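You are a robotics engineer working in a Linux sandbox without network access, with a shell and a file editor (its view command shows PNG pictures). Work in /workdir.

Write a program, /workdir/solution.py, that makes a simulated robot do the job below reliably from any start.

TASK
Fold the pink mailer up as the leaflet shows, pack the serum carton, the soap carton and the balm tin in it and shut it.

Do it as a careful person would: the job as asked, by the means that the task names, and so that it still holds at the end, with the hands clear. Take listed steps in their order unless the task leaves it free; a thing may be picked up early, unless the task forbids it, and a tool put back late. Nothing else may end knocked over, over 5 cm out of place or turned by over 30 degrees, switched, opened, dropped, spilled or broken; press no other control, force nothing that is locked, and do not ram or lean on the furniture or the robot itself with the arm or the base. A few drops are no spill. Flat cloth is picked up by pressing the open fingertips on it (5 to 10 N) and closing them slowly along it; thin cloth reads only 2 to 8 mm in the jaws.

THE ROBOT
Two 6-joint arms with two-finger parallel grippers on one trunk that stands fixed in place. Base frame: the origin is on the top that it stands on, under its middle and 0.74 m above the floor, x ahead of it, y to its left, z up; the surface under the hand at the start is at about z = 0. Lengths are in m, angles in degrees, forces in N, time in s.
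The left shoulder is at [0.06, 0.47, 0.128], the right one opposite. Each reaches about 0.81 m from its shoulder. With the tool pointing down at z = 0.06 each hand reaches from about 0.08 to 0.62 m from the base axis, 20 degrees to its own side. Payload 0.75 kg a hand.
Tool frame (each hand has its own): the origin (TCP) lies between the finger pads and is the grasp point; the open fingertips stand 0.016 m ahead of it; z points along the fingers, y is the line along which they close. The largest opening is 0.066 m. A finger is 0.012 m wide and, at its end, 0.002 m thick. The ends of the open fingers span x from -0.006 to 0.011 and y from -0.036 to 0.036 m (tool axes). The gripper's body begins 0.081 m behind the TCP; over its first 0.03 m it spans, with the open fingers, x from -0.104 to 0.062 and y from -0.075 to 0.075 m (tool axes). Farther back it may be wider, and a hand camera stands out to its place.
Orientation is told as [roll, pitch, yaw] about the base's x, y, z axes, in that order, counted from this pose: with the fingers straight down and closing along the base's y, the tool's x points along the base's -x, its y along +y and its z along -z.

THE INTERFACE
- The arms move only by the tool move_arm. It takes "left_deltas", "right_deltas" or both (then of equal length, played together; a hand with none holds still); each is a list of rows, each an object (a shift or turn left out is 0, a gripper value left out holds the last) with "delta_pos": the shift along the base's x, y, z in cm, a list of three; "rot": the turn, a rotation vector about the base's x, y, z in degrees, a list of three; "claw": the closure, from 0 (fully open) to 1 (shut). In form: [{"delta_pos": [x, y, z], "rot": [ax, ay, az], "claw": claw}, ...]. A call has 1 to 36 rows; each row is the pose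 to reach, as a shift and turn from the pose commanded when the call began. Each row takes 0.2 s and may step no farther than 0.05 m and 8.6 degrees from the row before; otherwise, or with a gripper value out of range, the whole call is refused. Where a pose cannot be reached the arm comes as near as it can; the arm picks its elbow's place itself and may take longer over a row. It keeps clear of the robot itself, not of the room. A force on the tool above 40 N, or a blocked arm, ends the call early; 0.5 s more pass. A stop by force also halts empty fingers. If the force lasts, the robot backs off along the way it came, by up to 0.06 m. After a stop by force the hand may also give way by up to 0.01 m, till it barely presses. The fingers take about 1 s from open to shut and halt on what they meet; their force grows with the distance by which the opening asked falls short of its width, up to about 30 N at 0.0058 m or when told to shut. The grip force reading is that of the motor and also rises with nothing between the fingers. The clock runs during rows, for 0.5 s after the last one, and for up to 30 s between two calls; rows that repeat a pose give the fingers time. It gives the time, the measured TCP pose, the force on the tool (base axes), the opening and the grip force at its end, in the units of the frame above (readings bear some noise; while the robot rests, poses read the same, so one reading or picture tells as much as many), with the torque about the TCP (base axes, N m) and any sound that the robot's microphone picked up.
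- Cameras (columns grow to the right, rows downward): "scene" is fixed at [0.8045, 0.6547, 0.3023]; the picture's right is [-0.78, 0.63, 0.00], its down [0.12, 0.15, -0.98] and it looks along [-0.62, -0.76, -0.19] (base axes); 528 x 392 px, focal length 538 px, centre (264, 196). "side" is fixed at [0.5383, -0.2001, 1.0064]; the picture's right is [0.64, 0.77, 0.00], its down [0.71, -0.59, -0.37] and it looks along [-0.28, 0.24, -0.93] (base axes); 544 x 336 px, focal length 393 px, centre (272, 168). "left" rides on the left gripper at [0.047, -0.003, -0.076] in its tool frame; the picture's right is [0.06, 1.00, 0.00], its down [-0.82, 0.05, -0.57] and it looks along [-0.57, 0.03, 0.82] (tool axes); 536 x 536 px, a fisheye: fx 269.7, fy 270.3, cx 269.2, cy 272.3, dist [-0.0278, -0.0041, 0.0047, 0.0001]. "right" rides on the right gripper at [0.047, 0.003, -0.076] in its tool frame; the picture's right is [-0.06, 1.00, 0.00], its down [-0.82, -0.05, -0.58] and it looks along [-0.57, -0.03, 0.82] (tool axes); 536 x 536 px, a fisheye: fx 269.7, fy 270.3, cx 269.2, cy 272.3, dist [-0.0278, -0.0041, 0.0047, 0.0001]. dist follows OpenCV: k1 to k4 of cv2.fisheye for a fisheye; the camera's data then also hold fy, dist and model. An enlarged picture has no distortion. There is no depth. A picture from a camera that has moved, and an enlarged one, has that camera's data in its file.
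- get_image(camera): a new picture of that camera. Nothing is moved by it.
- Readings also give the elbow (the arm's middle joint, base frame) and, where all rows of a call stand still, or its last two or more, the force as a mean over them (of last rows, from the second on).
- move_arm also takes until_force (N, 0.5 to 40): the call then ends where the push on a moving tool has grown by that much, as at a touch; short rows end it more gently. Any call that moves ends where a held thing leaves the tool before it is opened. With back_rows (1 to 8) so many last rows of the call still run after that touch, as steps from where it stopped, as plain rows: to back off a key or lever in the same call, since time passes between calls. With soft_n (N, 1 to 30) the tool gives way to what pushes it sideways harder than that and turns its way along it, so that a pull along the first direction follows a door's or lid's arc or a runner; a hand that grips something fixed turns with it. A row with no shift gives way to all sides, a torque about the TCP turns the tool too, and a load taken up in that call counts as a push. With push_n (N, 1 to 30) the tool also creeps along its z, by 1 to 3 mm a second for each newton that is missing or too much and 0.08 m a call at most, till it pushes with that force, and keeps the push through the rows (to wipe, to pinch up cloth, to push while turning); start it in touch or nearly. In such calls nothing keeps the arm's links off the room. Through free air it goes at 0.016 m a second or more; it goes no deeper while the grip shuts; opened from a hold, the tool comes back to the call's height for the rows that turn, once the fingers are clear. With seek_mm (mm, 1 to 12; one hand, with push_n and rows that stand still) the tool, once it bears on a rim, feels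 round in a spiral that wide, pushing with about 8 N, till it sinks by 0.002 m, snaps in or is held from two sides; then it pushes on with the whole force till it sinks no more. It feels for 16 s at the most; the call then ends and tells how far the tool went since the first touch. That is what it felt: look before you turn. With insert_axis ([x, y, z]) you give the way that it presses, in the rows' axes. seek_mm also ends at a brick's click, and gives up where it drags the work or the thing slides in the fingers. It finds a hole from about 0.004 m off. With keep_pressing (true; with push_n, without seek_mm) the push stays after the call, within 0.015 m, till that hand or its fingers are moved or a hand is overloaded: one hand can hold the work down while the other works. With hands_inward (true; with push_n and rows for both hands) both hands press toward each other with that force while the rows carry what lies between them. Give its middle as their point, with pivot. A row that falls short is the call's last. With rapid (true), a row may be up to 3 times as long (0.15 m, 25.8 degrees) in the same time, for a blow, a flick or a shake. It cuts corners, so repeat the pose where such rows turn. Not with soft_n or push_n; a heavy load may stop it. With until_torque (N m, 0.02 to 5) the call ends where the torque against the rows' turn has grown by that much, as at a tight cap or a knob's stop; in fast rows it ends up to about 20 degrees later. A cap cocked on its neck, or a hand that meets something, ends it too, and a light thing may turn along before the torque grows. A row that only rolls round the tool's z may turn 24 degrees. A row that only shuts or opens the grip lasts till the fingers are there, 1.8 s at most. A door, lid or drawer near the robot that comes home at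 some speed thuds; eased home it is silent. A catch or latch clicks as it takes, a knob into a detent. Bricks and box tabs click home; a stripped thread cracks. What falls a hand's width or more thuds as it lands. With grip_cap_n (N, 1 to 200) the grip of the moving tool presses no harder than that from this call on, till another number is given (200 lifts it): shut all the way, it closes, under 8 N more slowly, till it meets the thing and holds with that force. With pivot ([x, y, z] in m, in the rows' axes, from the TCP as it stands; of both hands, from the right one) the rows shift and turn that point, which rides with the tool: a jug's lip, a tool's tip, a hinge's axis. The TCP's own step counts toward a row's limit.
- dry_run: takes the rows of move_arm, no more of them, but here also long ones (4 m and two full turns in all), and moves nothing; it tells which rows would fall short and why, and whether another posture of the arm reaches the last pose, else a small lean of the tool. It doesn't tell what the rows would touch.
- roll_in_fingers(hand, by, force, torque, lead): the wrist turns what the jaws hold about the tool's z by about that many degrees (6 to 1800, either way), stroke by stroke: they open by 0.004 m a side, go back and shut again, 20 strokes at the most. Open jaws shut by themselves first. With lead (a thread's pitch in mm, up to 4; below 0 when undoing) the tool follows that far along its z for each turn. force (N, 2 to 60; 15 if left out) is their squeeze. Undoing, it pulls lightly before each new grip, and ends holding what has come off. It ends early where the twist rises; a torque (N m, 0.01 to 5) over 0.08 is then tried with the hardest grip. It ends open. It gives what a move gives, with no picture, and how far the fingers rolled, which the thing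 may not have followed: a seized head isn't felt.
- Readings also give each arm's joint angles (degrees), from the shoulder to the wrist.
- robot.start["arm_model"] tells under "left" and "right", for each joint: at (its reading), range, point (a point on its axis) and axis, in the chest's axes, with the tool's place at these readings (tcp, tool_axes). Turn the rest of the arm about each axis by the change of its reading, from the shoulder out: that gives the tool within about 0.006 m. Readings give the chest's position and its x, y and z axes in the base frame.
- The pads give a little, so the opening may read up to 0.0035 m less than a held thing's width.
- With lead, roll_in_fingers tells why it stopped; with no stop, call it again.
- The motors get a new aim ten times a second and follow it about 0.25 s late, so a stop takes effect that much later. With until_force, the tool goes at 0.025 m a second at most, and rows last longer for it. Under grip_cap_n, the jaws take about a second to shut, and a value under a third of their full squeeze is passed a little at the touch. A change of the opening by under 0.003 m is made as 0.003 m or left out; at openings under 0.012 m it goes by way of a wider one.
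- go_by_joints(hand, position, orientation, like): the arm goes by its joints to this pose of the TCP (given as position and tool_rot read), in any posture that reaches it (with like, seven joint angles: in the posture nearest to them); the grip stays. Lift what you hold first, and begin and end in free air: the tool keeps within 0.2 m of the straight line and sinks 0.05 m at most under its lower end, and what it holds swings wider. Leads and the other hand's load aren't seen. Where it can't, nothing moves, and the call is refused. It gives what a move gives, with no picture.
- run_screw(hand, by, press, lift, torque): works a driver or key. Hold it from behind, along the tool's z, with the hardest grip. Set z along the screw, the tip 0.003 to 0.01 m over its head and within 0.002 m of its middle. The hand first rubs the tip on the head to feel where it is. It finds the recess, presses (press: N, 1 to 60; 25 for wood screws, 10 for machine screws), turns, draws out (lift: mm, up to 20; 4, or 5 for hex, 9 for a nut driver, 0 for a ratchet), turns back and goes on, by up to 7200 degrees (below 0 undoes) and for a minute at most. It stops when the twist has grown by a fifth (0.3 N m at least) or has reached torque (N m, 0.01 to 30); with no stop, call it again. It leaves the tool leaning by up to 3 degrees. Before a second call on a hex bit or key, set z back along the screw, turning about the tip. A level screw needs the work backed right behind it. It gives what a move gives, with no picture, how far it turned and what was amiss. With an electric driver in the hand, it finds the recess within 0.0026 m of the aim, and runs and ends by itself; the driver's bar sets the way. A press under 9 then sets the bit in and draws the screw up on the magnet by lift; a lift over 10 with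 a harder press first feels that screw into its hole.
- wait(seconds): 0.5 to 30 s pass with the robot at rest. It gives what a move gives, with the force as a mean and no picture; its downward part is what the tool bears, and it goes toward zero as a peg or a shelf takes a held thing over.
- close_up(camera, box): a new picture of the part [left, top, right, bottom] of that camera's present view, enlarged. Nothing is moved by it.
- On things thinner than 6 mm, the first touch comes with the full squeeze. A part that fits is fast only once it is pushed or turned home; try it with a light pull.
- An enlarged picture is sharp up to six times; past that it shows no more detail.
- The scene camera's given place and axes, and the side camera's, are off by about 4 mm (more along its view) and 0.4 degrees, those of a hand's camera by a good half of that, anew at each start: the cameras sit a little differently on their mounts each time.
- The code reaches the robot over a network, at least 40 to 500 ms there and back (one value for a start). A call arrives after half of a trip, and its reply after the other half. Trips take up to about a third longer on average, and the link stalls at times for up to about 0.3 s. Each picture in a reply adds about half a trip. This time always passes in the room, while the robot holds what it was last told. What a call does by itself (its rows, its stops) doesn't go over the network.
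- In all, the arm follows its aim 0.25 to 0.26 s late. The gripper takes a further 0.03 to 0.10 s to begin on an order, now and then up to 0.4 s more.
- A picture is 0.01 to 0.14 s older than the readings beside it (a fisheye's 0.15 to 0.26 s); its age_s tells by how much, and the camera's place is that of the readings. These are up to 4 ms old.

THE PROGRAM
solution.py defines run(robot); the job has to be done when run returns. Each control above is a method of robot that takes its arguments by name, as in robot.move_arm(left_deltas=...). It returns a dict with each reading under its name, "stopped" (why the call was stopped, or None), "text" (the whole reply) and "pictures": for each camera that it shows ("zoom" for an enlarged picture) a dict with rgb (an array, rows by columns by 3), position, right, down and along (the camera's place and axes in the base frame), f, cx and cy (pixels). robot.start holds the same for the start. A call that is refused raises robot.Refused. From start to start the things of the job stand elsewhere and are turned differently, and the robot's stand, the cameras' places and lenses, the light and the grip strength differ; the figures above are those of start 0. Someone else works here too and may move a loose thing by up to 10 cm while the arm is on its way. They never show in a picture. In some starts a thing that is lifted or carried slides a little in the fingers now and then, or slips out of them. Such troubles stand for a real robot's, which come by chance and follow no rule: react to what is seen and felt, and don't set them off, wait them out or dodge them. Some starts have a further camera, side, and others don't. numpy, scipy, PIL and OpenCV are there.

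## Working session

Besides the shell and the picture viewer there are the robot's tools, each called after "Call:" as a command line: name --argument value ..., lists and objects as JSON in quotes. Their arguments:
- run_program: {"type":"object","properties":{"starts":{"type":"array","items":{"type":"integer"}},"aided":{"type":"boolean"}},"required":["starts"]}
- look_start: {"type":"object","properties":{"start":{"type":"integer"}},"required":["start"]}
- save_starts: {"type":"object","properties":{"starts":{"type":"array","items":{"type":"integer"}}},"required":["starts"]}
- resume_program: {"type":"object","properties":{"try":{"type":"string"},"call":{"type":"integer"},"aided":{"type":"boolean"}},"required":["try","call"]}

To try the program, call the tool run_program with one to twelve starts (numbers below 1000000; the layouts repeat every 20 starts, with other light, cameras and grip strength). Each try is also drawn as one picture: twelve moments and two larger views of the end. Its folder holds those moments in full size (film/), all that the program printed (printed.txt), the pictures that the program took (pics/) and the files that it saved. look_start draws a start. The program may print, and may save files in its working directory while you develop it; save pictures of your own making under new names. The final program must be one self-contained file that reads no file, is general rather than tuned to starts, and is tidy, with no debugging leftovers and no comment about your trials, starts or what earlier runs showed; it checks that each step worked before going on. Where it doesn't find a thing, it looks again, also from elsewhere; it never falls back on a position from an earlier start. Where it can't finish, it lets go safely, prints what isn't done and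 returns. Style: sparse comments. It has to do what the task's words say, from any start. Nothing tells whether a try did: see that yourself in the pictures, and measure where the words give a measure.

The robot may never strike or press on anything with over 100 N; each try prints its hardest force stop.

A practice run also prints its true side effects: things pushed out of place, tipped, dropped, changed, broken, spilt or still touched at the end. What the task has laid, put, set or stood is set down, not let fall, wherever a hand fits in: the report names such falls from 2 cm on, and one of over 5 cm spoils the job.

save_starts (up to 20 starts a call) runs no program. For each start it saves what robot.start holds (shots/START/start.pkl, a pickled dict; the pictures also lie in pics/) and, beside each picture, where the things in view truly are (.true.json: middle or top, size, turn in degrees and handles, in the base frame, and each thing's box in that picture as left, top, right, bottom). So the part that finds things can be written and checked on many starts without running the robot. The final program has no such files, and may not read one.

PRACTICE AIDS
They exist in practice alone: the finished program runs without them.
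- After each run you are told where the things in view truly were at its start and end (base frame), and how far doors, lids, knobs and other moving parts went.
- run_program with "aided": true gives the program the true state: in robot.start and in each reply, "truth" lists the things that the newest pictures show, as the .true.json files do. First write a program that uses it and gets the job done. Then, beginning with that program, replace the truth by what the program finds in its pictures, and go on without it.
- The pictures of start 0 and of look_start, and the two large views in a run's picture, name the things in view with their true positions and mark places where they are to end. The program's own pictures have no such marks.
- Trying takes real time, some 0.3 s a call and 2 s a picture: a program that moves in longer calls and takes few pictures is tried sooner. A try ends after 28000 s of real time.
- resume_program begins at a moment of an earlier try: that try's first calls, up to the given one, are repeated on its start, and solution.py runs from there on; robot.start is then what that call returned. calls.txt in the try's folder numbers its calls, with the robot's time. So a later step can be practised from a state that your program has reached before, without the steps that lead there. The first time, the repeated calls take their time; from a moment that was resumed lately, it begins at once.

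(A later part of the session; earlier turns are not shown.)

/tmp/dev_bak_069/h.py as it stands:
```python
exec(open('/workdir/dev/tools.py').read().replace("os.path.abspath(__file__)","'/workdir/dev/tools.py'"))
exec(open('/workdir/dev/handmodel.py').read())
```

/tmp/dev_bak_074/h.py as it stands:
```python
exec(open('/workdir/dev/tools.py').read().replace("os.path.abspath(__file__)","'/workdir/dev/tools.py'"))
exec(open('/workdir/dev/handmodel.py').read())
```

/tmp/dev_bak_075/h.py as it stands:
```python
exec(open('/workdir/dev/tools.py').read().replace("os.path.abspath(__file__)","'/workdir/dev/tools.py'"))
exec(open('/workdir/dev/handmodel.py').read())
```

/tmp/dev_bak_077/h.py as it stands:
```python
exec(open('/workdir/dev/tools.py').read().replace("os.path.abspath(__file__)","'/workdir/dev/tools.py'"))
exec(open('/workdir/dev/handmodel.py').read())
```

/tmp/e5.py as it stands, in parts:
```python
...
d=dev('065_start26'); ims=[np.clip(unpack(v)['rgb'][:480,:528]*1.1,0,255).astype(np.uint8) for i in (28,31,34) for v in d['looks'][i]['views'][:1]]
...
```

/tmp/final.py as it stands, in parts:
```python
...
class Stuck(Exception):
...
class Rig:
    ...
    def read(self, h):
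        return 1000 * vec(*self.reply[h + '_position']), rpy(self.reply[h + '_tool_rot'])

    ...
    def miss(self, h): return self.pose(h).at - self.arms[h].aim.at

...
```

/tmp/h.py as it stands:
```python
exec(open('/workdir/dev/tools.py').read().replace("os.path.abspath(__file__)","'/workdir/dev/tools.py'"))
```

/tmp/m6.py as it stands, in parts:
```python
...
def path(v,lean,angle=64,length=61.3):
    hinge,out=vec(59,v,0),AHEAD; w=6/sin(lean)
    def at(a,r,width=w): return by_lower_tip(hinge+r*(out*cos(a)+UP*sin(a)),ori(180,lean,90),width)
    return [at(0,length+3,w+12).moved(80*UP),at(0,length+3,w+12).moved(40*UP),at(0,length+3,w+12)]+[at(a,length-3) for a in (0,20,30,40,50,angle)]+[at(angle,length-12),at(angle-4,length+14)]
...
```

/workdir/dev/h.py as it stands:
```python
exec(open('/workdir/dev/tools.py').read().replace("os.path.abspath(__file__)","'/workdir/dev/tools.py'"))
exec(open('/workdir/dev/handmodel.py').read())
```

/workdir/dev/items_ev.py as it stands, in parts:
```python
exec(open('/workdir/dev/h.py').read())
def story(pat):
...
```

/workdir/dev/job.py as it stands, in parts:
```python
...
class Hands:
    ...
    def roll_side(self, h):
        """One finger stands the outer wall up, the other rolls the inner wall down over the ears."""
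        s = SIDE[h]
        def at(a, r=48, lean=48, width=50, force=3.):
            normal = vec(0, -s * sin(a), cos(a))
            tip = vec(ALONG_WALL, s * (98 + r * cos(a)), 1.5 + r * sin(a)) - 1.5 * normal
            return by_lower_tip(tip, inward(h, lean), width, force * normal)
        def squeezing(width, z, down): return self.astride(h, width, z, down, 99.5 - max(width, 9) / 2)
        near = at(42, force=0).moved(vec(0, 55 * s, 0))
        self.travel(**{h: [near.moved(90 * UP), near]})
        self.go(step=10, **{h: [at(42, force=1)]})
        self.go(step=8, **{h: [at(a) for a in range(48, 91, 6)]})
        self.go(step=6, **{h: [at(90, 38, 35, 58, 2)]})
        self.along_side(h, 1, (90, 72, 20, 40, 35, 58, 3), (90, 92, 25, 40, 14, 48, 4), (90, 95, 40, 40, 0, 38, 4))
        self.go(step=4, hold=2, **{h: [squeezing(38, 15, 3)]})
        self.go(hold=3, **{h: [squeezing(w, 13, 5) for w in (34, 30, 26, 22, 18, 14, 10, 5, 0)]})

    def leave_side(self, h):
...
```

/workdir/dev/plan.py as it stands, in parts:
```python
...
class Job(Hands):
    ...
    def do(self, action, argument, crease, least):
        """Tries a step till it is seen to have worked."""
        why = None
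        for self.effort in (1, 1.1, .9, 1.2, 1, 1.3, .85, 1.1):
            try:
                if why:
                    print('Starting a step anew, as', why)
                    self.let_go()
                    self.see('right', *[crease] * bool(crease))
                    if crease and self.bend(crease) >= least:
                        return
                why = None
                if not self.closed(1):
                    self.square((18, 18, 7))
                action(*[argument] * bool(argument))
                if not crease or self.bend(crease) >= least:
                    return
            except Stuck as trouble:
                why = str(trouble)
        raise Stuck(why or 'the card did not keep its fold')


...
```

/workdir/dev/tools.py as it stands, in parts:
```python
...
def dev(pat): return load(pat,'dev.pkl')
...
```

```bash
cd /workdir && ./tr "'081_start138',141,152,HANDS,None,True" | cut -c1-260; ./tr "'081_start143',76,110,HANDS,None,True" | cut -c1-260
```

```text
141    see [ 276.9 -131.5    4.9] 
142 back_ear/hold_beside/hold/pin/land/_dropping:1738 |L [-84 43 4] d[0.2 -0.1 -0.2] F[-1 2 30] P[0 0 -24] w0.0 |R [-82 -39 134] d[2.2 -0.1 -0.2] F[-1 -2 -1] P[0 0 0] w0.0
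143 lift_back_ear/hold_beside/hold/pin/land:938 |L [-84 43 4] d[0.3 -0.1 -0.3] F[0 4 30] P[0 0 -24] w0.0 |R [-84 -39 12] d[0.2 0.4 0.7] F[0 1 2] P[0 0 0] w0.0
144 ft_back_ear/hold_beside/hold/pin/land/settle:285 |L [-84 43 4] d[0.3 -0.1 -0.3] F[-1 3 31] P[0 0 -24] w0.0 |R [-85 -39 10] d[-1.4 0.2 -1.3] F[-1 -1 1] P[0 0 0] w0.0
145 ft_back_ear/hold_beside/hold/pin/land/settle:285 |L [-84 43 4] d[0.3 -0.1 -0.3] F[-1 3 32] P[0 0 -24] w0.0 |R [-83 -39 11] d[0.6 -0.2 -0.2] F[-1 0 -2] P[0 0 0] w0.0
146 lift_back_ear/hold_beside/hold/pin/land:940 |L [-84 43 4] d[0.3 -0.1 -0.3] F[-1 2 30] P[0 0 -24] w0.0 |R [-83 -40 4] d[1.3 -1.2 0.7] F[0 -2 11] P[0 0 -3] w0.0
147 lift_back_ear/hold_beside/hold/pin:949 |L [-84 43 4] d[0.3 -0.1 -0.4] F[0 2 29] P[0 0 -24] w0.0 |R [-83 -40 4] d[-0.1 0. -0.1] F[0 -1 30] P[0 0 -24] w0.0
148 lift_back_ear/hold_beside/hold/see/rise:927 |L [-85 41 12] d[0.2 -2. -123. ] F[1 0 1] P[0 0 0] w0.0 |R [-82 -40 4] d[0.3 0.1 0.4] F[0 0 0] P[0 0 -24] w0.0 STOP stopped in row 3 (right hand): the force on the tool passed 
149 let_go/limit_grip:268 |L [-85 43 9] d[-0.8 1.3 -3. ] F[0 0 0] P[0 0 0] w0.0 |R [-82 -40 4] d[-0. -0. -0.] F[1 0 1] P[0 0 0] w0.0
150 let_go:1633 |L [-86 42 10] d[-0.8 -0.4 1. ] F[0 -1 0] P[0 0 0] w16.0 |R [-83 -40 4] d[-0.1 -0. -0. ] F[0 -1 0] P[0 0 0] w0.0
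151 let_go:1634 |L [-103 82 132] d[-1.5 2.1 -7.6] F[0 0 -1] P[0 0 0] w16.0 |R [-83 -40 4] d[-0.1 -0. -0. ] F[0 -1 1] P[0 0 0] w0.0
152 let_go/limit_grip:268 |L [-103 81 133] d[-1.6 1.7 -6.6] F[0 0 -1] P[0 0 0] w16.0 |R [-83 -40 4] d[-0.1 -0. -0. ] F[1 -1 0] P[0 0 0] w0.0
76 nt/hold_behind_front/hold/pin/land/_dropping:1738 |L [-18 -22 135] d[-0.2 -0.2 1.2] F[-1 5 0] P[0 0 0] w0.0 |R [29 -130 138] d[1.3 0.6 2.5] F[-1 1 -2] P[0 0 0] w0.0
77 lift_front/hold_behind_front/hold/pin/land:938 |L [-18 -22 13] d[0.4 -0.4 1.3] F[-1 -1 1] P[0 0 0] w0.0 |R [29 -130 138] d[1.5 0.8 3. ] F[0 0 -1] P[0 0 0] w0.0
78 front/hold_behind_front/hold/pin/land/settle:285 |L [-18 -21 10] d[-0.4 0.6 -1.7] F[-2 5 0] P[0 0 0] w0.0 |R [29 -130 138] d[1.6 0.9 3. ] F[-1 0 -1] P[0 0 0] w0.0
79 front/hold_behind_front/hold/pin/land/settle:285 |L [-19 -22 11] d[-0.9 -0.4 0. ] F[0 0 -1] P[0 0 0] w0.0 |R [30 -130 138] d[1.7 0.9 3.2] F[1 0 -1] P[0 0 0] w0.0
80 lift_front/hold_behind_front/hold/pin/land:940 |L [-18 -23 4] d[0.3 -0.6 0.8] F[0 1 7] P[0 0 -3] w0.0 |R [30 -130 139] d[1.9 1. 3.5] F[0 0 -1] P[0 0 0] w0.0
81 lift_front/hold_behind_front/hold/pin:949 |L [-17 -22 4] d[0.3 0.2 -0.1] F[0 0 29] P[0 0 -24] w0.0 |R [30 -130 139] d[1.8 1. 3.6] F[-1 0 -1] P[0 0 0] w0.0
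83    see [ 279.1 -129.3    5.5] 
84 lift_front/lift/land/_dropping:1738 |L [-18 -22 4] d[0.3 0.2 -0.2] F[0 1 30] P[0 0 -24] w0.0 |R [97 -29 84] d[0.8 -1.3 0.2] F[-3 -2 0] P[0 0 0] w53.5
85 lift_front/lift/land:938 |L [-18 -22 4] d[0.3 0.2 -0.2] F[0 0 31] P[0 0 -24] w0.0 |R [97 -27 11] d[0.7 1.4 0.3] F[1 1 1] P[0 0 0] w53.5
86 lift_front/lift/land/settle:285 |L [-18 -22 4] d[0.3 0.2 -0.2] F[1 -1 31] P[0 0 -24] w0.0 |R [97 -29 10] d[0.1 -0.6 -1. ] F[1 0 1] P[0 0 0] w53.5
87 lift_front/lift/land/settle:285 |L [-18 -22 4] d[0.4 0.2 -0.2] F[-1 1 31] P[0 0 -24] w0.0 |R [94 -29 10] d[-2.1 -1. -0.9] F[1 0 -1] P[0 0 0] w53.5
88 lift_front/lift/land:940 |L [-18 -22 4] d[0.4 0.2 -0.2] F[1 0 30] P[0 0 -24] w0.0 |R [97 -27 4] d[0.4 0.9 1.6] F[-1 1 10] P[0 0 -3] w53.5
89 lift_front/lift:973 |L [-18 -22 4] d[0.4 0.2 -0.2] F[0 0 31] P[0 0 -24] w0.0 |R [96 -28 4] d[-0.3 0.4 0.3] F[0 0 1] P[0 0 0] w53.5
90 lift_front/lift:974 |L [-18 -22 4] d[0.4 0.2 -0.2] F[0 0 31] P[0 0 -24] w0.0 |R [99 -28 4] d[2.9 -0. -0. ] F[2 1 2] P[0 0 0] w42.0
91 lift_front/lift:933 |L [-18 -22 4] d[0.2 -0.2 -0.1] F[-10 0 32] P[8 0 -24] w0.0 |R [98 -28 4] d[1.7 0.2 -0.4] F[10 0 5] P[-11 0 -1] w42.8
92 lift_front/lift:933 |L [-21 -23 4] d[-2.7 -0.9 0.2] F[0 2 1] P[6 0 -24] w0.0 |R [97 -29 15] d[10.1 -0.8 -20.3] F[0 1 0] P[-9 0 -6] w41.7 STOP stopped in row 8 (left hand): the force on the tool passed i
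93 let_go/limit_grip:268 |L [-21 -23 5] d[0.3 0.3 0.1] F[-1 2 0] P[0 0 0] w0.0 |R [97 -28 15] d[0.2 0.3 -0. ] F[0 0 -1] P[0 0 0] w41.7
94 let_go:1633 |L [-17 -25 10] d[3.9 -1.8 5.6] F[0 1 3] P[0 0 0] w15.7 |R [97 -29 15] d[0.1 0.2 -0.1] F[0 0 0] P[0 0 0] w41.7 M[-3. 1. -1.1]
95 let_go:1634 |L [-54 2 139] d[2.4 -0.1 -1.5] F[0 0 -2] P[0 0 0] w16.0 |R [97 -29 15] d[-0.1 0.1 -0.3] F[0 1 0] P[0 0 0] w41.7 M[-4. 2.4 -1. ]
96 let_go/limit_grip:268 |L [-55 2 139] d[2.2 -0.1 -0.8] F[0 0 -1] P[0 0 0] w16.0 |R [97 -29 15] d[-0.1 0.1 -0.4] F[1 1 0] P[0 0 0] w41.7 M[-4. 2.4 -1. ]
97 let_go:1633 |L [-55 2 140] d[2.2 -0.3 -0.2] F[-1 1 -1] P[0 0 0] w16.0 |R [96 -29 15] d[-0.9 -0.6 0.3] F[2 2 -1] P[0 0 0] w57.7 M[-4. 2.4 -1. ]
98 let_go:1634 |L [-55 2 141] d[1.5 -0.7 1. ] F[0 0 -2] P[0 0 0] w16.0 |R [105 -28 138] d[-0.5 0.7 -1.8] F[0 0 -1] P[0 0 0] w57.7 M[-4. 2.4 -1. ]
99 see/_dropping/jump:204 |L [-55 2 141] d[1.5 -0.9 1.3] F[1 -1 -2] P[0 0 0] w16.0 |R [103 -31 140] d[-2.9 -1.4 0.2] F[-3 -2 0] P[0 0 0] w57.7 M[-4. 2.4 -1. ]
100 see/_dropping:1738 |L [-55 1 143] d[1.4 -1.1 3.3] F[0 0 -1] P[0 0 0] w16.0 |R [26 -163 160] d[0.9 1.7 0.2] F[2 1 1] P[0 0 0] w63.6 M[-4. 2.4 -1. ]
102    see [ 274.3 -127.5    4.4] 
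103 ld_behind_front/hold/pin/land/_dropping/jump:204 |L [-52 2 140] d[0.9 2.2 0.3] F[0 5 0] P[0 0 0] w16.0 |R [33 -165 160] d[0.7 1.8 0.1] F[2 0 0] P[0 0 0] w63.6
104 nt/hold_behind_front/hold/pin/land/_dropping:1738 |L [-16 -21 134] d[1.5 1.2 -0.1] F[-1 5 -1] P[0 0 0] w0.0 |R [33 -165 160] d[0.6 1.7 0. ] F[1 1 0] P[0 0 0] w63.6
105 lift_front/hold_behind_front/hold/pin/land:938 |L [-15 -22 13] d[2.9 0.5 1.5] F[1 -2 1] P[0 0 0] w0.0 |R [32 -165 160] d[0.4 1.5 -0.1] F[2 1 0] P[0 0 0] w63.6
106 front/hold_behind_front/hold/pin/land/settle:285 |L [-17 -21 9] d[0.8 1.1 -2.6] F[0 0 1] P[0 0 0] w0.0 |R [32 -165 160] d[0.4 1.4 -0.2] F[1 1 1] P[0 0 0] w63.6
107 front/hold_behind_front/hold/pin/land/settle:285 |L [-18 -22 9] d[0.1 0.5 -1.8] F[0 5 1] P[0 0 0] w0.0 |R [32 -165 160] d[0.4 1.4 0. ] F[1 1 1] P[0 0 0] w63.6
108 lift_front/hold_behind_front/hold/pin/land:940 |L [-19 -23 4] d[-0.7 -1.2 1. ] F[0 -2 7] P[0 0 -3] w0.0 |R [32 -165 160] d[0.3 1.3 -0.1] F[2 2 0] P[0 0 0] w63.6
109 lift_front/hold_behind_front/hold/pin:949 |L [-19 -23 4] d[0.2 0.4 -0.1] F[-1 -2 31] P[0 0 -24] w0.0 |R [32 -165 160] d[0.3 1.2 -0.1] F[2 0 -1] P[0 0 0] w63.6
```

```bash
cd /workdir && python3 dev/story.py 081_start121 081_start138 081_start140 081_start141 081_start143 081_start144 081_start146 081_start149 081_start152 081_start155 081_start157 081_start158 | grep -E "=====|^(lift_front|fold_front |lift_back|fold_back|fold_front_ear|lift_side|square)" | awk '{n=gsub(/\|/,"|"); if (n>=1 || /=====/) print}' | cut -c1-200
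```

```text
===== 081_start121 gauge [-2.7 -2.8  0.1]
lift_front              57 87 f0.96 front -1/0 | 108 f0.97 front -1/0 | 130 f0.97 front -0/0 | 152 f0.96 front 26/25 
===== 081_start138 gauge [ 0.6  1.4 -0. ]
lift_back_ear_left     141 158 f0.98 baea+ -1/0 | 180 f0.96 baea+ 26/26 148:STOP(see/rise,in row 3 (right hand): the force on t) LETGO
===== 081_start140 gauge [-4.1  0.5  0. ]
===== 081_start141 gauge [-2.8 -2.8  0. ]
lift_front              56 85 f0.95 front 1/1 | 107 f0.94 front 25/24 
===== 081_start143 gauge [ 0.3 -3.5 -0.3]
lift_front              75 102 f0.98 front -0/0 | 133 f0.93 front 25/24 92:STOP(lift_front/lift,in row 8 (left hand): the force on th) LETGO
lift_back_ear_right    142 165 f0.91 baea- 2/2 | 179 f0.89 baea- 24/25 
===== 081_start144 gauge [-7.8 -0.4 -0.2]
===== 081_start146 gauge [-2.6 -1.9 -0.9]
===== 081_start149 gauge [-2.4  0.2  0. ]
===== 081_start152 gauge [ 2.8 -0.   0.3]
lift_side_right        284 298 f0.91 ou- 0/? to- 0/? in- 0/? | 312 f0.94 ou- 1/? to- 10/? in- 6/? 
===== 081_start155 gauge [3.4 3.  0.5]
lift_back_ear_right     94 117 f0.97 baea- -0/0 | 131 f0.98 baea- 22/22 
===== 081_start157 gauge [4.  4.8 0.9]
===== 081_start158 gauge [-0.3  0.2 -0.1]
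```

```bash
cd /workdir && ./tr "'081_start121',58,152,('right',)" | grep -v settle | cut -c1-160
```

```text
58 nt/hold_behind_front/hold/pin/land/_dropping:1738
59 lift_front/hold_behind_front/hold/pin/land:938
62 lift_front/hold_behind_front/hold/pin/land:940
63 lift_front/hold_behind_front/hold/pin:949
65    see [ 283.3 -126.     1.9] 
66 lift_front/lift/land/_dropping:1738 |R [97 -29 84] d[0.8 -1.2 0.3] F[-2 -1 -1] P[0 0 0] w54.0
67 lift_front/lift/land:938 |R [96 -27 10] d[-0.1 0.8 -0.4] F[0 0 0] P[0 0 0] w54.0
70 lift_front/lift/land:940 |R [97 -27 4] d[0. 0.7 1.6] F[0 -1 9] P[0 0 -3] w53.6
71 lift_front/lift:973 |R [96 -27 4] d[-0.2 0.6 -0.2] F[1 -1 7] P[0 0 0] w53.6
72 lift_front/lift:974 |R [98 -28 3] d[1. 0.4 -0.5] F[3 1 0] P[0 0 0] w42.2
73 lift_front/lift:933 |R [97 -27 3] d[0.2 0.6 -1.2] F[13 2 7] P[-11 0 -1] w43.3
74 lift_front/lift:933 |R [64 -21 20] d[-22.5 7.3 -15.7] F[2 2 -1] P[-9 0 -6] w41.8
75 lift_front/lift:933 |R [103 -27 42] d[-0.7 0.8 1.1] F[-2 -2 0] P[0 0 0] w41.8
76 lift_front/lift:979 |R [97 -29 5] d[0.5 -1.2 -1.4] F[3 2 -1] P[0 0 0] w53.6
79 lift_front/lift:973 |R [97 -27 6] d[0.9 0.8 2.2] F[-1 0 1] P[0 0 0] w53.6
80 lift_front/lift:974 |R [98 -29 5] d[1.4 -1. 1.2] F[-2 0 0] P[0 0 0] w41.8
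81 lift_front/lift:933 |R [97 -29 3] d[0.1 -1. -0.8] F[9 0 4] P[-11 0 -1] w42.9
82 lift_front/lift:933 |R [54 -27 34] d[-14.7 1.5 -18. ] F[1 1 0] P[-6 0 -9] w41.8
83 lift_front/lift:933 |R [82 -27 66] d[-0.4 0.8 2.6] F[-1 -2 1] P[0 0 0] w41.8
84 lift_front/see/rise:927 |R [82 -28 136] d[-0.6 0.2 0.9] F[0 0 -1] P[0 0 0] w41.8
85 lift_front/see/_dropping:1738 |R [26 -165 161] d[0.7 0. 0.8] F[2 1 1] P[0 0 0] w65.0
87    see [ 283.3 -126.6    1.9] 
88 lift_front/lift/land/_dropping:1738 |R [96 -30 84] d[-0.6 -1.7 0.5] F[-3 -2 0] P[0 0 0] w55.5
89 lift_front/lift/land:938 |R [95 -28 12] d[-1.1 0.4 1.3] F[0 0 2] P[0 0 0] w55.5
92 lift_front/lift/land:940 |R [96 -27 4] d[-0.4 1.1 1.1] F[-1 0 10] P[0 0 -3] w54.7
93 lift_front/lift:973 |R [98 -27 4] d[1. 1. 0.1] F[0 0 1] P[0 0 0] w55.5
94 lift_front/lift:974 |R [98 -27 4] d[1.5 0.6 -0.3] F[1 0 0] P[0 0 0] w42.6
95 lift_front/lift:933 |R [97 -27 3] d[0.5 0.6 -1.1] F[13 1 8] P[-12 0 -1] w43.7
96 lift_front/lift:933 |R [61 -19 18] d[-25.1 8.7 -17.7] F[1 2 -1] P[-10 0 -7] w42.2
97 lift_front/lift:933 |R [103 -28 40] d[-0.4 -0. -0.8] F[-3 -2 0] P[0 0 0] w42.2
98 lift_front/lift:979 |R [97 -28 8] d[0.7 -0.4 0.8] F[2 1 0] P[0 0 0] w54.0
100 lift_front/lift:973 |R [96 -28 4] d[-0.3 -0.4 -0.2] F[-1 -2 5] P[0 0 0] w54.0
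101 lift_front/lift:974 |R [97 -28 3] d[0.7 -0.3 -0.9] F[1 -1 4] P[0 0 0] w42.2
102 lift_front/lift:933 |R [97 -28 3] d[-0. 0. -1.] F[11 -2 11] P[-12 0 -1] w42.9
103 lift_front/lift:933 |R [53 -26 29] d[-16. 1.6 -22.9] F[3 2 0] P[-6 0 -10] w41.8
104 lift_front/lift:933 |R [82 -27 62] d[-0.8 0.7 -2.1] F[-2 -2 0] P[0 0 0] w41.8
105 lift_front/see/rise:927 |R [83 -28 132] d[0.1 0.3 -3.3] F[0 1 -1] P[0 0 0] w41.8
106 lift_front/see/_dropping:1738 |R [25 -164 160] d[0.5 0.8 0.2] F[2 0 1] P[0 0 0] w63.5
108    see [ 282.1 -127.     1. ] 
109 lift_front/lift/land/_dropping:1738 |R [97 -29 84] d[0.2 -0.8 0.6] F[-2 -3 0] P[0 0 0] w54.3
110 lift_front/lift/land:938 |R [97 -27 12] d[0.1 0.7 1.1] F[0 0 1] P[0 0 0] w54.3
113 lift_front/lift/land:940 |R [97 -29 3] d[0.9 -0.6 0.6] F[-1 0 11] P[0 0 -3] w54.0
114 lift_front/lift:973 |R [97 -27 4] d[0.2 1.3 0.4] F[0 0 1] P[0 0 0] w54.3
115 lift_front/lift:974 |R [98 -27 4] d[1.4 0.6 -0.1] F[1 0 1] P[0 0 0] w42.9
116 lift_front/lift:933 |R [97 -27 3] d[0.7 0.7 -0.7] F[9 0 9] P[-10 0 -1] w43.3
117 lift_front/lift:933 |R [67 -22 20] d[-19.3 6.4 -15.7] F[2 2 0] P[-8 0 -6] w42.6
118 lift_front/lift:933 |R [103 -28 40] d[-0.6 -0.4 -0.4] F[-4 -2 -1] P[0 0 0] w42.6
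119 lift_front/lift:979 |R [96 -28 7] d[-0.8 0. 0. ] F[1 1 0] P[0 0 0] w54.0
122 lift_front/lift:973 |R [98 -27 4] d[1.3 0.8 0.5] F[0 1 1] P[0 0 0] w54.0
123 lift_front/lift:974 |R [98 -28 3] d[1.4 0. -0.9] F[0 0 3] P[0 0 0] w42.2
124 lift_front/lift:933 |R [98 -28 3] d[1. 0.5 -0.6] F[9 0 9] P[-10 0 -1] w42.9
125 lift_front/lift:933 |R [59 -27 34] d[-10.5 1.2 -18.3] F[3 2 -1] P[-5 0 -8] w42.2
126 lift_front/lift:933 |R [83 -30 62] d[0.6 -1.5 -1.7] F[-2 -1 0] P[0 0 0] w42.2
127 lift_front/see/rise:927 |R [84 -31 132] d[1.4 -2.7 -2.5] F[0 0 -1] P[0 0 0] w42.2
128 lift_front/see/_dropping:1738 |R [26 -164 160] d[0.7 1.4 0.2] F[2 1 1] P[0 0 0] w66.1
130    see [ 281.3 -127.4    0.7] 
131 lift_front/lift/land/_dropping:1738 |R [97 -29 85] d[0.3 -1.4 1.4] F[-3 -2 0] P[0 0 0] w54.0
132 lift_front/lift/land:938 |R [97 -28 12] d[0.1 0.2 1.7] F[0 0 1] P[0 0 0] w54.0
135 lift_front/lift/land:940 |R [96 -27 4] d[-0.7 1.3 1.3] F[-2 -1 10] P[0 0 -3] w53.6
136 lift_front/lift:973 |R [96 -27 4] d[-0.4 1.3 0. ] F[1 0 4] P[0 0 0] w54.0
137 lift_front/lift:974 |R [98 -28 3] d[1.7 -0.3 -0.6] F[1 2 2] P[0 0 0] w42.2
138 lift_front/lift:933 |R [97 -28 3] d[0.7 -0.2 -1. ] F[13 1 8] P[-13 0 -1] w43.3
139 lift_front/lift:933 |R [93 -30 24] d[6.2 -1.6 -11.2] F[19 5 1] P[-11 0 -7] w44.5 front=20
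140 lift_front/lift:933 |R [102 -27 40] d[-1.9 0.7 -0.3] F[-2 -2 0] P[0 0 0] w41.8 front=5
141 lift_front/lift:979 |R [96 -27 6] d[-0.4 0.9 -0.6] F[2 1 0] P[0 0 0] w54.3
144 lift_front/lift:973 |R [97 -29 4] d[0.8 -1.1 -0.2] F[1 1 5] P[0 0 0] w54.3
145 lift_front/lift:974 |R [97 -29 4] d[0.5 -1.4 -0.4] F[1 1 0] P[0 0 0] w42.6
146 lift_front/lift:933 |R [96 -30 3] d[-0.8 -1.8 -0.9] F[12 0 8] P[-13 0 -1] w44.1
147 lift_front/lift:933 |R [67 -34 35] d[-2.6 -6.1 -17.2] F[8 2 1] P[-7 0 -11] w43.3 front=56
148 lift_front/lift:933 |R [82 -30 62] d[-0.1 -1.9 -1.8] F[-2 -1 0] P[0 0 0] w42.6 front=25
149 lift_front/see/rise:927 |R [85 -30 134] d[2.8 -1.6 -1.2] F[1 0 -2] P[0 0 0] w42.6
150 lift_front/see/_dropping:1738 |R [27 -163 162] d[2. 1.5 1.7] F[1 1 0] P[0 0 0] w63.5
152    see [ 281.1 -127.8    0.3] 
```

```bash
cd /workdir && cat > /tmp/l1.py <<'E'
exec(open('/workdir/dev/h.py').read())
from collections import defaultdict
S=defaultdict(list)
for f in sorted(glob.glob('/workdir/runs/0[678]*_*')):
    if not os.path.exists(f+'/dev.pkl'): continue
    try: d=dev(os.path.basename(f))
    except Exception as e: continue
    for step in ('lift_front','lift_back_ear_right','lift_back_ear_left','lift_side_left','lift_side_right'):
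        Ls=[L for L in d['looks'] if L['step']==step and L['tag']=='mailer' and L['names']]
        if Ls: S[step].append((os.path.basename(f),len(Ls)))
for k,v in S.items(): print(k,len(v),[(a.replace('_start',':'),b) for a,b in v if b>1])
E
python3 /tmp/l1.py
```

```text
lift_front 113 [('061:1', 4), ('061:10', 3), ('061:12', 4), ('061:3', 4), ('061:7', 2), ('061:8', 4), ('062:3', 2), ('063:10', 2), ('063:12', 2), ('064:33', 2), ('064:35', 2), ('065:24', 2), ('065:29', 2), ('067:63', 3), ('067:64', 2), ('067:65', 2), ('069:68', 5), ('069:70', 2), ('069:71', 4), ('069:72', 3), ('069:73', 4), ('069:74', 2), ('069:75', 4), ('069:78', 2), ('069:79', 3), ('070:68', 2), ('070:71', 3), ('070:72', 4), ('070:73', 3), ('070:75', 4), ('070:79', 6), ('071:79', 6), ('074:68', 2), ('074:72', 2), ('074:75', 2), ('075:81', 2), ('076:94', 5), ('076:95', 2), ('076:98', 2), ('078:121', 4), ('078:136', 2), ('078:137', 2), ('081:121', 4), ('081:141', 2), ('081:143', 2)]
lift_back_ear_right 90 [('076:95', 2), ('078:123', 2), ('078:135', 2), ('078:137', 2), ('078:138', 2), ('081:143', 2), ('081:155', 2)]
lift_back_ear_left 90 [('065:26', 2), ('075:82', 2), ('076:100', 2), ('076:96', 2), ('081:138', 2)]
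lift_side_left 89 [('075:86', 2), ('076:99', 2), ('078:136', 2), ('078:137', 2)]
lift_side_right 70 [('062:12', 3), ('062:3', 4), ('062:7', 4), ('063:7', 2), ('067:61', 2), ('069:70', 2), ('069:71', 2), ('069:73', 2), ('075:91', 2), ('076:100', 2), ('076:94', 2), ('076:95', 2), ('081:152', 2)]
```

```bash
cd /workdir && cat > /tmp/r1.py <<'E'
exec(open('/workdir/dev/h.py').read())
for pat in sys.argv[1:]:
  for f in sorted(glob.glob('/workdir/runs/'+pat+'_*')):
    d=dev(os.path.basename(f)); L=d['log']; out=''; n=0
    for i,e in enumerate(L):
        st=[s for s,_ in e['stack']]
        if 'roll_side' in st and 'along_side' in st and n<2:
            h='left' if e['aim']['left'][2]>30 else 'right'; n+=1
            out+=' | '+h[0]+' '+' '.join('%4.1f(%4.1f)'%(np.linalg.norm(x['pose'][h][0]-x['aim'][h][0]),(x['pose'][h][0]-x['aim'][h][0])[2]) for x in L[i-2:i+2])
    print(os.path.basename(f),out)
E
python3 /tmp/r1.py 075 076 078 081
```

```text
075_start80  | l  2.4( 1.3)  3.4( 3.0)  5.4(-4.9)  8.6(-8.5) | r  2.0( 1.2)  1.9( 0.5)  4.8(-2.8)  3.5(-1.8)
075_start81  | l  3.6( 2.8)  4.2( 3.5)  6.5(-5.5)  5.3(-5.2) | r  2.2( 1.9)  2.1( 1.7)  2.6(-1.6)  1.3(-1.3)
075_start82  | l  3.4( 3.0)  4.0( 3.4)  5.6(-4.6)  4.8(-4.6) | r  2.5( 1.9)  3.8( 2.9)  3.6(-2.6)  1.7(-1.3)
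075_start83  | l  3.7( 2.7)  4.0( 3.0)  6.9(-6.2)  4.5(-4.2) | r  1.3(-0.8)  2.7(-0.6)  4.2(-2.9)  2.0( 0.5)
075_start84  | l  3.0( 2.9)  5.0( 4.8)  5.5(-4.3)  3.1(-3.1) | r  1.7( 0.7)  1.1( 0.8)  3.4(-2.8)  1.1(-1.1)
075_start85  | l  2.6( 1.6)  4.4( 3.6)  5.6(-5.1)  6.1(-6.0) | r  2.2( 1.1)  2.8( 1.5)  2.7(-1.6)  1.9(-1.8)
075_start86  | l  1.7( 1.1)  3.3( 2.7)  5.4(-4.6)  5.2(-4.6) | r  2.1( 0.9)  3.1( 1.0)  3.3(-1.8)  2.7(-2.0)
075_start87  | l  2.3( 1.5)  4.7( 4.0)  5.9(-4.9)  4.7(-4.5) | r  2.4( 2.1)  2.7( 2.2)  2.8(-1.6)  2.1(-1.8)
075_start88  | l  2.9( 2.7)  5.2( 4.7)  5.9(-2.5)  6.0(-5.9) | r  1.6( 0.5)  2.3( 0.8)  3.3(-1.8)  1.2(-1.1)
075_start89  | l  4.5( 2.7)  4.8( 4.2)  6.5(-5.7)  8.5(-8.2) | r  1.3( 0.1)  2.1( 1.0)  3.9(-3.1)  2.3(-1.9)
075_start90  | l  3.3( 3.2)  3.5( 3.5)  6.3(-5.1)  4.4(-3.7) | r  2.1( 1.7)  2.4( 1.9)  3.7(-2.2)  2.1(-1.9)
075_start91  | l  2.5( 2.2)  4.3( 4.0)  5.8(-4.4)  4.5(-4.4) | r  2.2( 1.9)  1.8( 1.4)  4.0(-2.9)  2.2(-1.9)
076_start100  | l  2.1( 1.4)  3.0( 2.2)  6.9(-6.3)  7.8(-7.3) | r  1.5( 0.1)  3.4( 1.7)  3.7(-1.7)  2.3(-2.1)
076_start101  | l  2.6( 2.4)  4.5( 3.8)  5.5(-4.6)  6.5(-6.1) | r  1.3( 0.8)  1.5( 0.9)  4.4(-2.6)  2.1(-1.9)
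076_start102  | l  4.0( 3.0)  3.7( 3.3)  6.0(-5.5)  7.2(-6.7) | r  2.6( 0.9)  3.5( 1.6)  2.4(-1.8)  2.7(-2.5)
076_start103  | l  3.1( 2.9)  3.7( 3.4)  6.2(-5.5)  7.3(-7.0) | r  2.6( 2.2)  2.3( 1.9)  3.8(-2.2)  1.3(-1.1)
076_start92  | l  3.7( 3.5)  4.3( 3.9)  6.2(-5.4)  6.0(-5.6) | r  1.5(-0.1)  2.3( 1.5)  3.0(-2.1)  4.8(-4.5)
076_start93  | l  2.8( 1.7)  4.5( 3.2)  6.7(-4.6)  4.7(-4.6) | r  3.3( 1.8)  3.4( 2.0)  2.9(-2.0)  1.5(-1.5)
076_start94  | l  3.5( 3.1)  4.4( 4.0)  5.6(-4.7)  7.0(-6.6) | r  1.8(-0.3)  2.9( 1.1)  4.1(-2.0)  3.6(-2.6)
076_start95  | l  2.8( 2.6)  4.1( 4.0)  4.9(-4.3)  9.5(-8.8) | r  1.8( 1.0)  1.6( 1.0)  2.5(-1.5)  1.4(-1.3)
076_start96  | l  4.1( 2.6)  4.4( 3.4)  6.6(-5.7)  6.6(-6.5) | r  1.9( 1.7)  3.3( 2.5)  3.8(-2.0)  2.0(-1.8)
076_start97  | l  3.3( 2.9)  3.5( 3.3)  6.5(-5.7)  6.1(-6.0) | r  2.6( 2.3)  1.9( 1.4)  3.3(-1.9)  1.9(-1.6)
076_start98  | l  2.7( 2.3)  3.5( 3.1)  6.4(-5.4)  5.7(-5.3) | r  1.3( 0.9)  3.0( 2.2)  3.5(-2.4)  1.5(-1.5)
076_start99  | l  3.7( 3.4)  4.7( 4.5)  5.8(-4.8)  6.6(-5.9) | r  2.1( 1.5)  3.1( 0.4)  4.6(-3.2)  3.1(-2.4)
078_start120  | l  2.2( 2.0)  4.3( 3.5)  6.5(-5.6)  5.2(-4.9) | r  3.0( 1.8)  2.4( 1.2)  3.7(-1.6)  3.7(-3.1)
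078_start121 
078_start122  | l  4.1( 2.9)  3.8( 3.4)  6.1(-5.1)  5.0(-4.7) | r  1.2( 1.1)  2.4( 1.9)  3.8(-2.9)  1.2(-0.8)
078_start123  | l  2.8( 1.9)  3.8( 3.3)  6.2(-5.8)  5.7(-5.4) | r  1.8( 1.2)  1.7( 0.7)  4.1(-2.2)  2.6(-1.5)
078_start135  | l  2.4( 2.0)  4.4( 3.7)  6.3(-4.6) 10.2(-10.0) | r  1.9( 1.3)  3.4( 2.0)  3.0(-2.0)  2.0(-1.3)
078_start136  | l  3.6( 2.6)  5.4( 4.5)  4.2(-3.3)  5.6(-5.5) | r  3.1( 2.3)  3.3( 1.7)  2.5(-2.0)  2.4(-2.1)
078_start137  | l  4.4( 3.4)  4.5( 3.6)  5.1(-4.7)  4.3(-4.0) | r  2.7( 1.3)  1.7( 0.8)  2.9(-2.0)  1.7(-1.6)
078_start138  | l  2.2( 1.3)  8.7( 4.4) 22.5(18.5) 37.9(35.2) | l  2.9( 1.0)  2.1( 1.2)  7.4(-5.7)  7.7(-5.5)
081_start121  | l  2.6( 2.3)  5.3( 4.8)  6.7(-4.1)  5.7(-5.3) | r  2.4( 1.8)  2.8( 2.4)  3.2(-1.4)  1.0(-0.4)
081_start138  | l  2.6( 1.9)  3.6( 2.4)  6.4(-5.0)  6.6(-6.1) | r  1.2( 0.7)  2.0( 1.7)  3.7(-1.2)  2.7(-2.3)
081_start140  | l  2.0( 1.4)  8.2( 6.0) 23.0(21.2) 41.5(40.5) | l  6.2( 2.2)  4.4( 3.2)  7.2(-6.8)  7.5(-6.8)
081_start141  | l  3.5( 2.6)  5.2( 4.6)  6.1(-5.0)  4.1(-3.6) | r  1.5( 1.2)  2.1( 1.6)  2.6(-1.2)  1.7(-1.2)
081_start143  | l  2.5( 2.2)  4.0( 3.6)  6.1(-5.1)  4.3(-4.1) | r  1.1( 0.3)  1.7( 1.1)  3.8(-2.5)  3.3(-2.9)
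081_start144  | l  2.9( 2.7)  3.9( 3.0)  4.9(-3.7)  3.8(-3.7) | r  1.5( 1.1)  1.6( 1.3)  4.2(-3.0)  2.4(-1.1)
081_start146  | l  2.4( 1.9)  3.7( 3.3)  6.0(-4.6)  3.6(-3.5) | r  2.4( 0.8)  3.8( 1.6)  4.2(-2.4)  3.7(-1.8)
081_start149  | l  4.3( 3.5)  5.8( 4.5)  5.9(-3.8)  3.9(-3.4) | r  2.8( 2.2)  4.0( 3.4)  3.8(-2.0)  1.9(-1.8)
081_start152  | l  2.2( 1.2)  5.2( 4.6)  4.6(-3.1)  5.4(-5.0) | r  2.0( 1.0)  2.2( 1.7)  3.0(-2.4)  2.8(-2.6)
081_start155  | l  2.0( 1.9)  3.1( 2.9)  6.2(-4.5)  4.9(-4.6) | r  2.6( 1.8)  3.8( 2.7)  3.2(-1.9)  1.6(-1.3)
081_start157  | l  4.8( 4.0)  5.8( 5.5)  4.8(-4.3)  4.8(-4.5) | r  2.7( 2.5)  1.6( 0.9)  3.6(-1.6)  1.6(-1.4)
081_start158  | l  2.0( 1.7)  3.9( 3.4)  6.3(-4.4)  4.0(-3.9) | r  1.9( 1.4)  2.2( 0.8)  4.6(-2.4)  2.1(-1.5)
```

```bash
cd /workdir && python3 - <<'E'
s=open('dev/job.py').read()
s=s.replace("""(90, 95, 40, 40, 0, 38, 4))
""","""(90, 95, 40, 40, 0, 38, 4))
        if self.rig.miss(h)[2] > 8:
            raise Stuck('the side wall does not roll over')
""")
open('dev/job.py','w').write(s)
s=open('dev/plan.py').read()
s=s.replace("(1, 1.1, .9, 1.2, 1, 1.3, .85, 1.1)","(1, 1.12, 1.24, 1.12, 1.35, 1, 1.24, .9, 1.12)")
open('dev/plan.py','w').write(s)
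E
./mk "last='firm_side'" && python3 dev/sim.py 2>&1 | grep -E "clear|dry|Error|Stuck"
```

```text
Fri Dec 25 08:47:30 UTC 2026
! 70 fold_back_ear/fold hands clear by 13 at row 20
! 71 fold_back_ear/fold hands clear by 15 at row 0
! 156 fold_front_ear/crease_front_ear hands clear by 14 at row 2
dry ok 219 calls 470 s
```

Call:
run_program --starts '[140,121,160,162,165,167,168,170,171,173,174,179]' --aided true

```text
start 140: the program ran to its end; ended at 649 s after 361 calls; force stops 0; side effects: none; picture: runs/082_start140/film.png
truly, at the start (base frame, m): pink mailer middle [0.252, -0.11, 0.002], turned 102.0 degrees; serum carton middle [0.211, 0.226, 0.024], turned 91.0 degrees; pink mailer inside top [0.249, -0.111, 0.003], turned 102.0 degrees; soap carton middle [0.281, 0.227, 0.02], turned 84.0 degrees; balm tin middle [0.354, 0.216, 0.02], turned 88.0 degrees; pink mailer front wall middle [0.34, -0.091, 0.002], turned to 0.0 degrees (shut 90.0, open 0.0); pink mailer right front ear middle [0.312, 0.027, 0.002], turned to -0.0 degrees (shut 90.0, open 0.0); order board middle [0.283, 0.223, 0.005], turned 88.0 degrees; pink mailer right outer wall middle [0.225, 0.016, 0.002], turned to -0.0 degrees (shut 90.0, open 0.0); pink mailer right wall top middle [0.217, 0.049, 0.002], turned to 0.0 degrees (shut 90.0, open 0.0); pink mailer left front ear middle [0.365, -0.209, 0.002], turned to -0.0 degrees (shut 90.0, open 0.0); pink mailer right inner wall middle [0.21, 0.082, 0.002], turned to 0.0 degrees (shut 90.0, open 0.0); pink mailer back wall middle [0.165, -0.129, 0.002], turned to -0.0 degrees (shut 90.0, open 0.0); pink mailer left outer wall middle [0.28, -0.236, 0.002], turned to -0.0 degrees (shut 90.0, open 0.0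); pink mailer right back ear middle [0.14, -0.011, 0.002], turned to 0.0 degrees (shut 90.0, open 0.0); pink mailer left wall top middle [0.288, -0.269, 0.002], turned to 0.0 degrees (shut 90.0, open 0.0)
truly, at the end (base frame, m): pink mailer middle [0.239, -0.013, 0.002], turned 89.0 degrees; serum carton middle [0.211, 0.226, 0.024], turned 91.0 degrees; pink mailer inside top [0.235, -0.013, 0.003], turned 89.0 degrees; soap carton middle [0.281, 0.227, 0.02], turned 84.0 degrees; balm tin middle [0.354, 0.216, 0.02], turned 88.0 degrees; pink mailer right lid wing middle [0.179, 0.098, 0.121], turned to -0.9 degrees (shut 90.0, open 0.0); pink mailer right wall top middle [0.24, 0.083, 0.062], turned to 95.0 degrees (shut 90.0, open 0.0); pink mailer right front ear middle [0.273, 0.082, 0.031], turned to 89.5 degrees (shut 90.0, open 0.0); pink mailer right outer wall middle [0.24, 0.086, 0.032], turned to 89.6 degrees (shut 90.0, open 0.0); pink mailer right inner wall middle [0.24, 0.079, 0.032], turned to 85.4 degrees (shut 90.0, open 0.0); pink mailer right back ear middle [0.207, 0.083, 0.031], turned to 89.5 degrees (shut 90.0, open 0.0); order board middle [0.283, 0.223, 0.005], turned 88.0 degrees; pink mailer tuck flap middle [0.176, -0.012, 0.204], turned to -0.0 degrees (shut 90.0, open 0.0); pink mailer lid middle [0.178, -0.012, 0.12], turned to -0.1 degrees (shut 90.0, open 0.0); pink mailer front wall middle [0.298, -0.013, 0.032], turned to 89.2 degrees (shut 90.0, open 0.0); pink mailer back wall middle [0.179, -0.012, 0.032], turned to 89.2 degrees (shut 90.0, open 0.0)
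truly, parts that move: pink mailer front wall turns from 90 (shut) to 0 (open) degrees: 0 at the start, 0 to 161 on the way, 89.2 at the end; pink mailer right front ear turns from 90 (shut) to 0 (open) degrees: -0 at the start, -78.2 to 172 on the way, 89.5 at the end; pink mailer right outer wall turns from 90 (shut) to 0 (open) degrees: -0 at the start, -0.1 to 96.9 on the way, 89.6 at the end; pink mailer right wall top turns from 90 (shut) to 0 (open) degrees: 0 at the start, 0 to 95 on the way, 95 at the end; pink mailer left front ear turns from 90 (shut) to 0 (open) degrees: -0 at the start, -78.2 to 172 on the way, 89.5 at the end; pink mailer right inner wall turns from 90 (shut) to 0 (open) degrees: 0 at the start, 0 to 103.3 on the way, 85.4 at the end; pink mailer back wall turns from 90 (shut) to 0 (open) degrees: -0 at the start, -0 to 92.3 on the way, 89.2 at the end; pink mailer left outer wall turns from 90 (shut) to 0 (open) degrees: -0 at the start, -0.1 to 91.2 on the way, 89.6 at the end
calibrated [7, 8] [ 248.2 -109.5   12.6] 0.83 0.95
DONE firm_side

start 121: the program ran to its end; ended at 778 s after 435 calls; force stops 0; side effects: none; picture: runs/082_start121/film.png
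truly, at the start (base frame, m): pink mailer middle [0.293, -0.135, 0.002], turned 83.0 degrees; serum carton middle [0.199, 0.258, 0.024], turned 79.0 degrees; pink mailer inside top [0.289, -0.134, 0.003], turned 83.0 degrees; soap carton middle [0.268, 0.245, 0.02], turned 72.0 degrees; balm tin middle [0.338, 0.22, 0.02], turned 76.0 degrees; pink mailer right front ear middle [0.396, -0.026, 0.002], turned to -0.0 degrees (shut 90.0, open 0.0); pink mailer right outer wall middle [0.31, -0.007, 0.002], turned to -0.0 degrees (shut 90.0, open 0.0); pink mailer right wall top middle [0.314, 0.027, 0.002], turned to 0.0 degrees (shut 90.0, open 0.0); pink mailer right inner wall middle [0.318, 0.06, 0.002], turned to 0.0 degrees (shut 90.0, open 0.0); pink mailer front wall middle [0.382, -0.146, 0.002], turned to 0.0 degrees (shut 90.0, open 0.0); pink mailer right back ear middle [0.221, -0.003, 0.002], turned to 0.0 degrees (shut 90.0, open 0.0); pink mailer back wall middle [0.204, -0.123, 0.002], turned to -0.0 degrees (shut 90.0, open 0.0); order board middle [0.269, 0.241, 0.005], turned 76.0 degrees; pink mailer left front ear middle [0.365, -0.266, 0.002], turned to -0.0 degrees (shut 90.0, open 0.0); pink mailer right lid wing middle [0.13, -0.003, 0.002], turned to 0.0 degrees (shut 90.0, open 0.0); pink mailer left outer wall middle [0.276, -0.263, 0.002], turned to -0.0 degrees (shut 90.0, open 0.0)
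truly, at the end (base frame, m): pink mailer middle [0.239, -0.012, 0.002], turned 90.0 degrees; serum carton middle [0.199, 0.258, 0.024], turned 79.0 degrees; pink mailer inside top [0.235, -0.011, 0.003], turned 90.0 degrees; soap carton middle [0.268, 0.245, 0.02], turned 72.0 degrees; balm tin middle [0.338, 0.22, 0.02], turned 76.0 degrees; pink mailer right lid wing middle [0.178, 0.098, 0.121], turned to -1.2 degrees (shut 90.0, open 0.0); pink mailer right wall top middle [0.239, 0.084, 0.062], turned to 95.0 degrees (shut 90.0, open 0.0); pink mailer right outer wall middle [0.239, 0.087, 0.032], turned to 89.6 degrees (shut 90.0, open 0.0); pink mailer right front ear middle [0.272, 0.083, 0.031], turned to 89.5 degrees (shut 90.0, open 0.0); pink mailer right inner wall middle [0.239, 0.08, 0.032], turned to 85.4 degrees (shut 90.0, open 0.0); pink mailer right back ear middle [0.206, 0.084, 0.031], turned to 89.5 degrees (shut 90.0, open 0.0); order board middle [0.269, 0.241, 0.005], turned 76.0 degrees; pink mailer tuck flap middle [0.177, -0.011, 0.204], turned to -0.0 degrees (shut 90.0, open 0.0); pink mailer lid middle [0.178, -0.011, 0.12], turned to -0.1 degrees (shut 90.0, open 0.0); pink mailer front wall middle [0.298, -0.012, 0.032], turned to 89.3 degrees (shut 90.0, open 0.0); pink mailer back wall middle [0.179, -0.011, 0.032], turned to 89.2 degrees (shut 90.0, open 0.0)
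truly, parts that move: pink mailer right front ear turns from 90 (shut) to 0 (open) degrees: -0 at the start, -78.9 to 172 on the way, 89.5 at the end; pink mailer right outer wall turns from 90 (shut) to 0 (open) degrees: -0 at the start, -0.1 to 94.4 on the way, 89.6 at the end; pink mailer right wall top turns from 90 (shut) to 0 (open) degrees: 0 at the start, 0 to 95.4 on the way, 95 at the end; pink mailer right inner wall turns from 90 (shut) to 0 (open) degrees: 0 at the start, 0 to 109.9 on the way, 85.4 at the end; pink mailer front wall turns from 90 (shut) to 0 (open) degrees: 0 at the start, 0 to 161.3 on the way, 89.3 at the end; pink mailer right back ear turns from 90 (shut) to 0 (open) degrees: 0 at the start, 0 to 172 on the way, 89.5 at the end; pink mailer back wall turns from 90 (shut) to 0 (open) degrees: -0 at the start, -0 to 92.3 on the way, 89.2 at the end; pink mailer left front ear turns from 90 (shut) to 0 (open) degrees: -0 at the start, -78.9 to 172 on the way, 89.5 at the end
calibrated [7, 8] [ 290.3 -137.2   -7.4] 1.15 0.96
DONE firm_side

start 160: the program ran to its end; ended at 687 s after 358 calls; force stops 0; side effects: none; picture: runs/082_start160/film.png
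truly, at the start (base frame, m): pink mailer middle [0.252, -0.11, 0.002], turned 102.0 degrees; serum carton middle [0.211, 0.226, 0.024], turned 91.0 degrees; pink mailer inside top [0.249, -0.111, 0.003], turned 102.0 degrees; soap carton middle [0.281, 0.227, 0.02], turned 84.0 degrees; balm tin middle [0.354, 0.216, 0.02], turned 88.0 degrees; pink mailer front wall middle [0.34, -0.091, 0.002], turned to 0.0 degrees (shut 90.0, open 0.0); order board middle [0.283, 0.223, 0.005], turned 88.0 degrees; pink mailer right front ear middle [0.312, 0.027, 0.002], turned to -0.0 degrees (shut 90.0, open 0.0); pink mailer left front ear middle [0.365, -0.209, 0.002], turned to -0.0 degrees (shut 90.0, open 0.0); pink mailer right outer wall middle [0.225, 0.016, 0.002], turned to -0.0 degrees (shut 90.0, open 0.0); pink mailer left outer wall middle [0.28, -0.236, 0.002], turned to -0.0 degrees (shut 90.0, open 0.0); pink mailer back wall middle [0.165, -0.129, 0.002], turned to -0.0 degrees (shut 90.0, open 0.0); pink mailer right wall top middle [0.217, 0.049, 0.002], turned to 0.0 degrees (shut 90.0, open 0.0); pink mailer left wall top middle [0.288, -0.269, 0.002], turned to 0.0 degrees (shut 90.0, open 0.0); pink mailer right inner wall middle [0.21, 0.082, 0.002], turned to 0.0 degrees (shut 90.0, open 0.0); pink mailer right back ear middle [0.14, -0.011, 0.002], turned to 0.0 degrees (shut 90.0, open 0.0)
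truly, at the end (base frame, m): pink mailer middle [0.241, -0.018, 0.002], turned 90.0 degrees; serum carton middle [0.211, 0.226, 0.024], turned 91.0 degrees; pink mailer inside top [0.237, -0.018, 0.003], turned 90.0 degrees; soap carton middle [0.281, 0.227, 0.02], turned 84.0 degrees; balm tin middle [0.354, 0.216, 0.02], turned 88.0 degrees; pink mailer right lid wing middle [0.181, 0.092, 0.121], turned to 0.1 degrees (shut 90.0, open 0.0); pink mailer right wall top middle [0.241, 0.077, 0.062], turned to 95.0 degrees (shut 90.0, open 0.0); pink mailer right front ear middle [0.274, 0.077, 0.031], turned to 89.5 degrees (shut 90.0, open 0.0); pink mailer right outer wall middle [0.241, 0.08, 0.032], turned to 89.6 degrees (shut 90.0, open 0.0); pink mailer right inner wall middle [0.241, 0.074, 0.032], turned to 85.4 degrees (shut 90.0, open 0.0); pink mailer right back ear middle [0.208, 0.077, 0.031], turned to 89.5 degrees (shut 90.0, open 0.0); order board middle [0.283, 0.223, 0.005], turned 88.0 degrees; pink mailer tuck flap middle [0.18, -0.018, 0.204], turned to -0.0 degrees (shut 90.0, open 0.0); pink mailer lid middle [0.181, -0.018, 0.12], turned to -0.0 degrees (shut 90.0, open 0.0); pink mailer front wall middle [0.3, -0.018, 0.032], turned to 89.3 degrees (shut 90.0, open 0.0); pink mailer left lid wing middle [0.181, -0.128, 0.121], turned to 0.2 degrees (shut 90.0, open 0.0)
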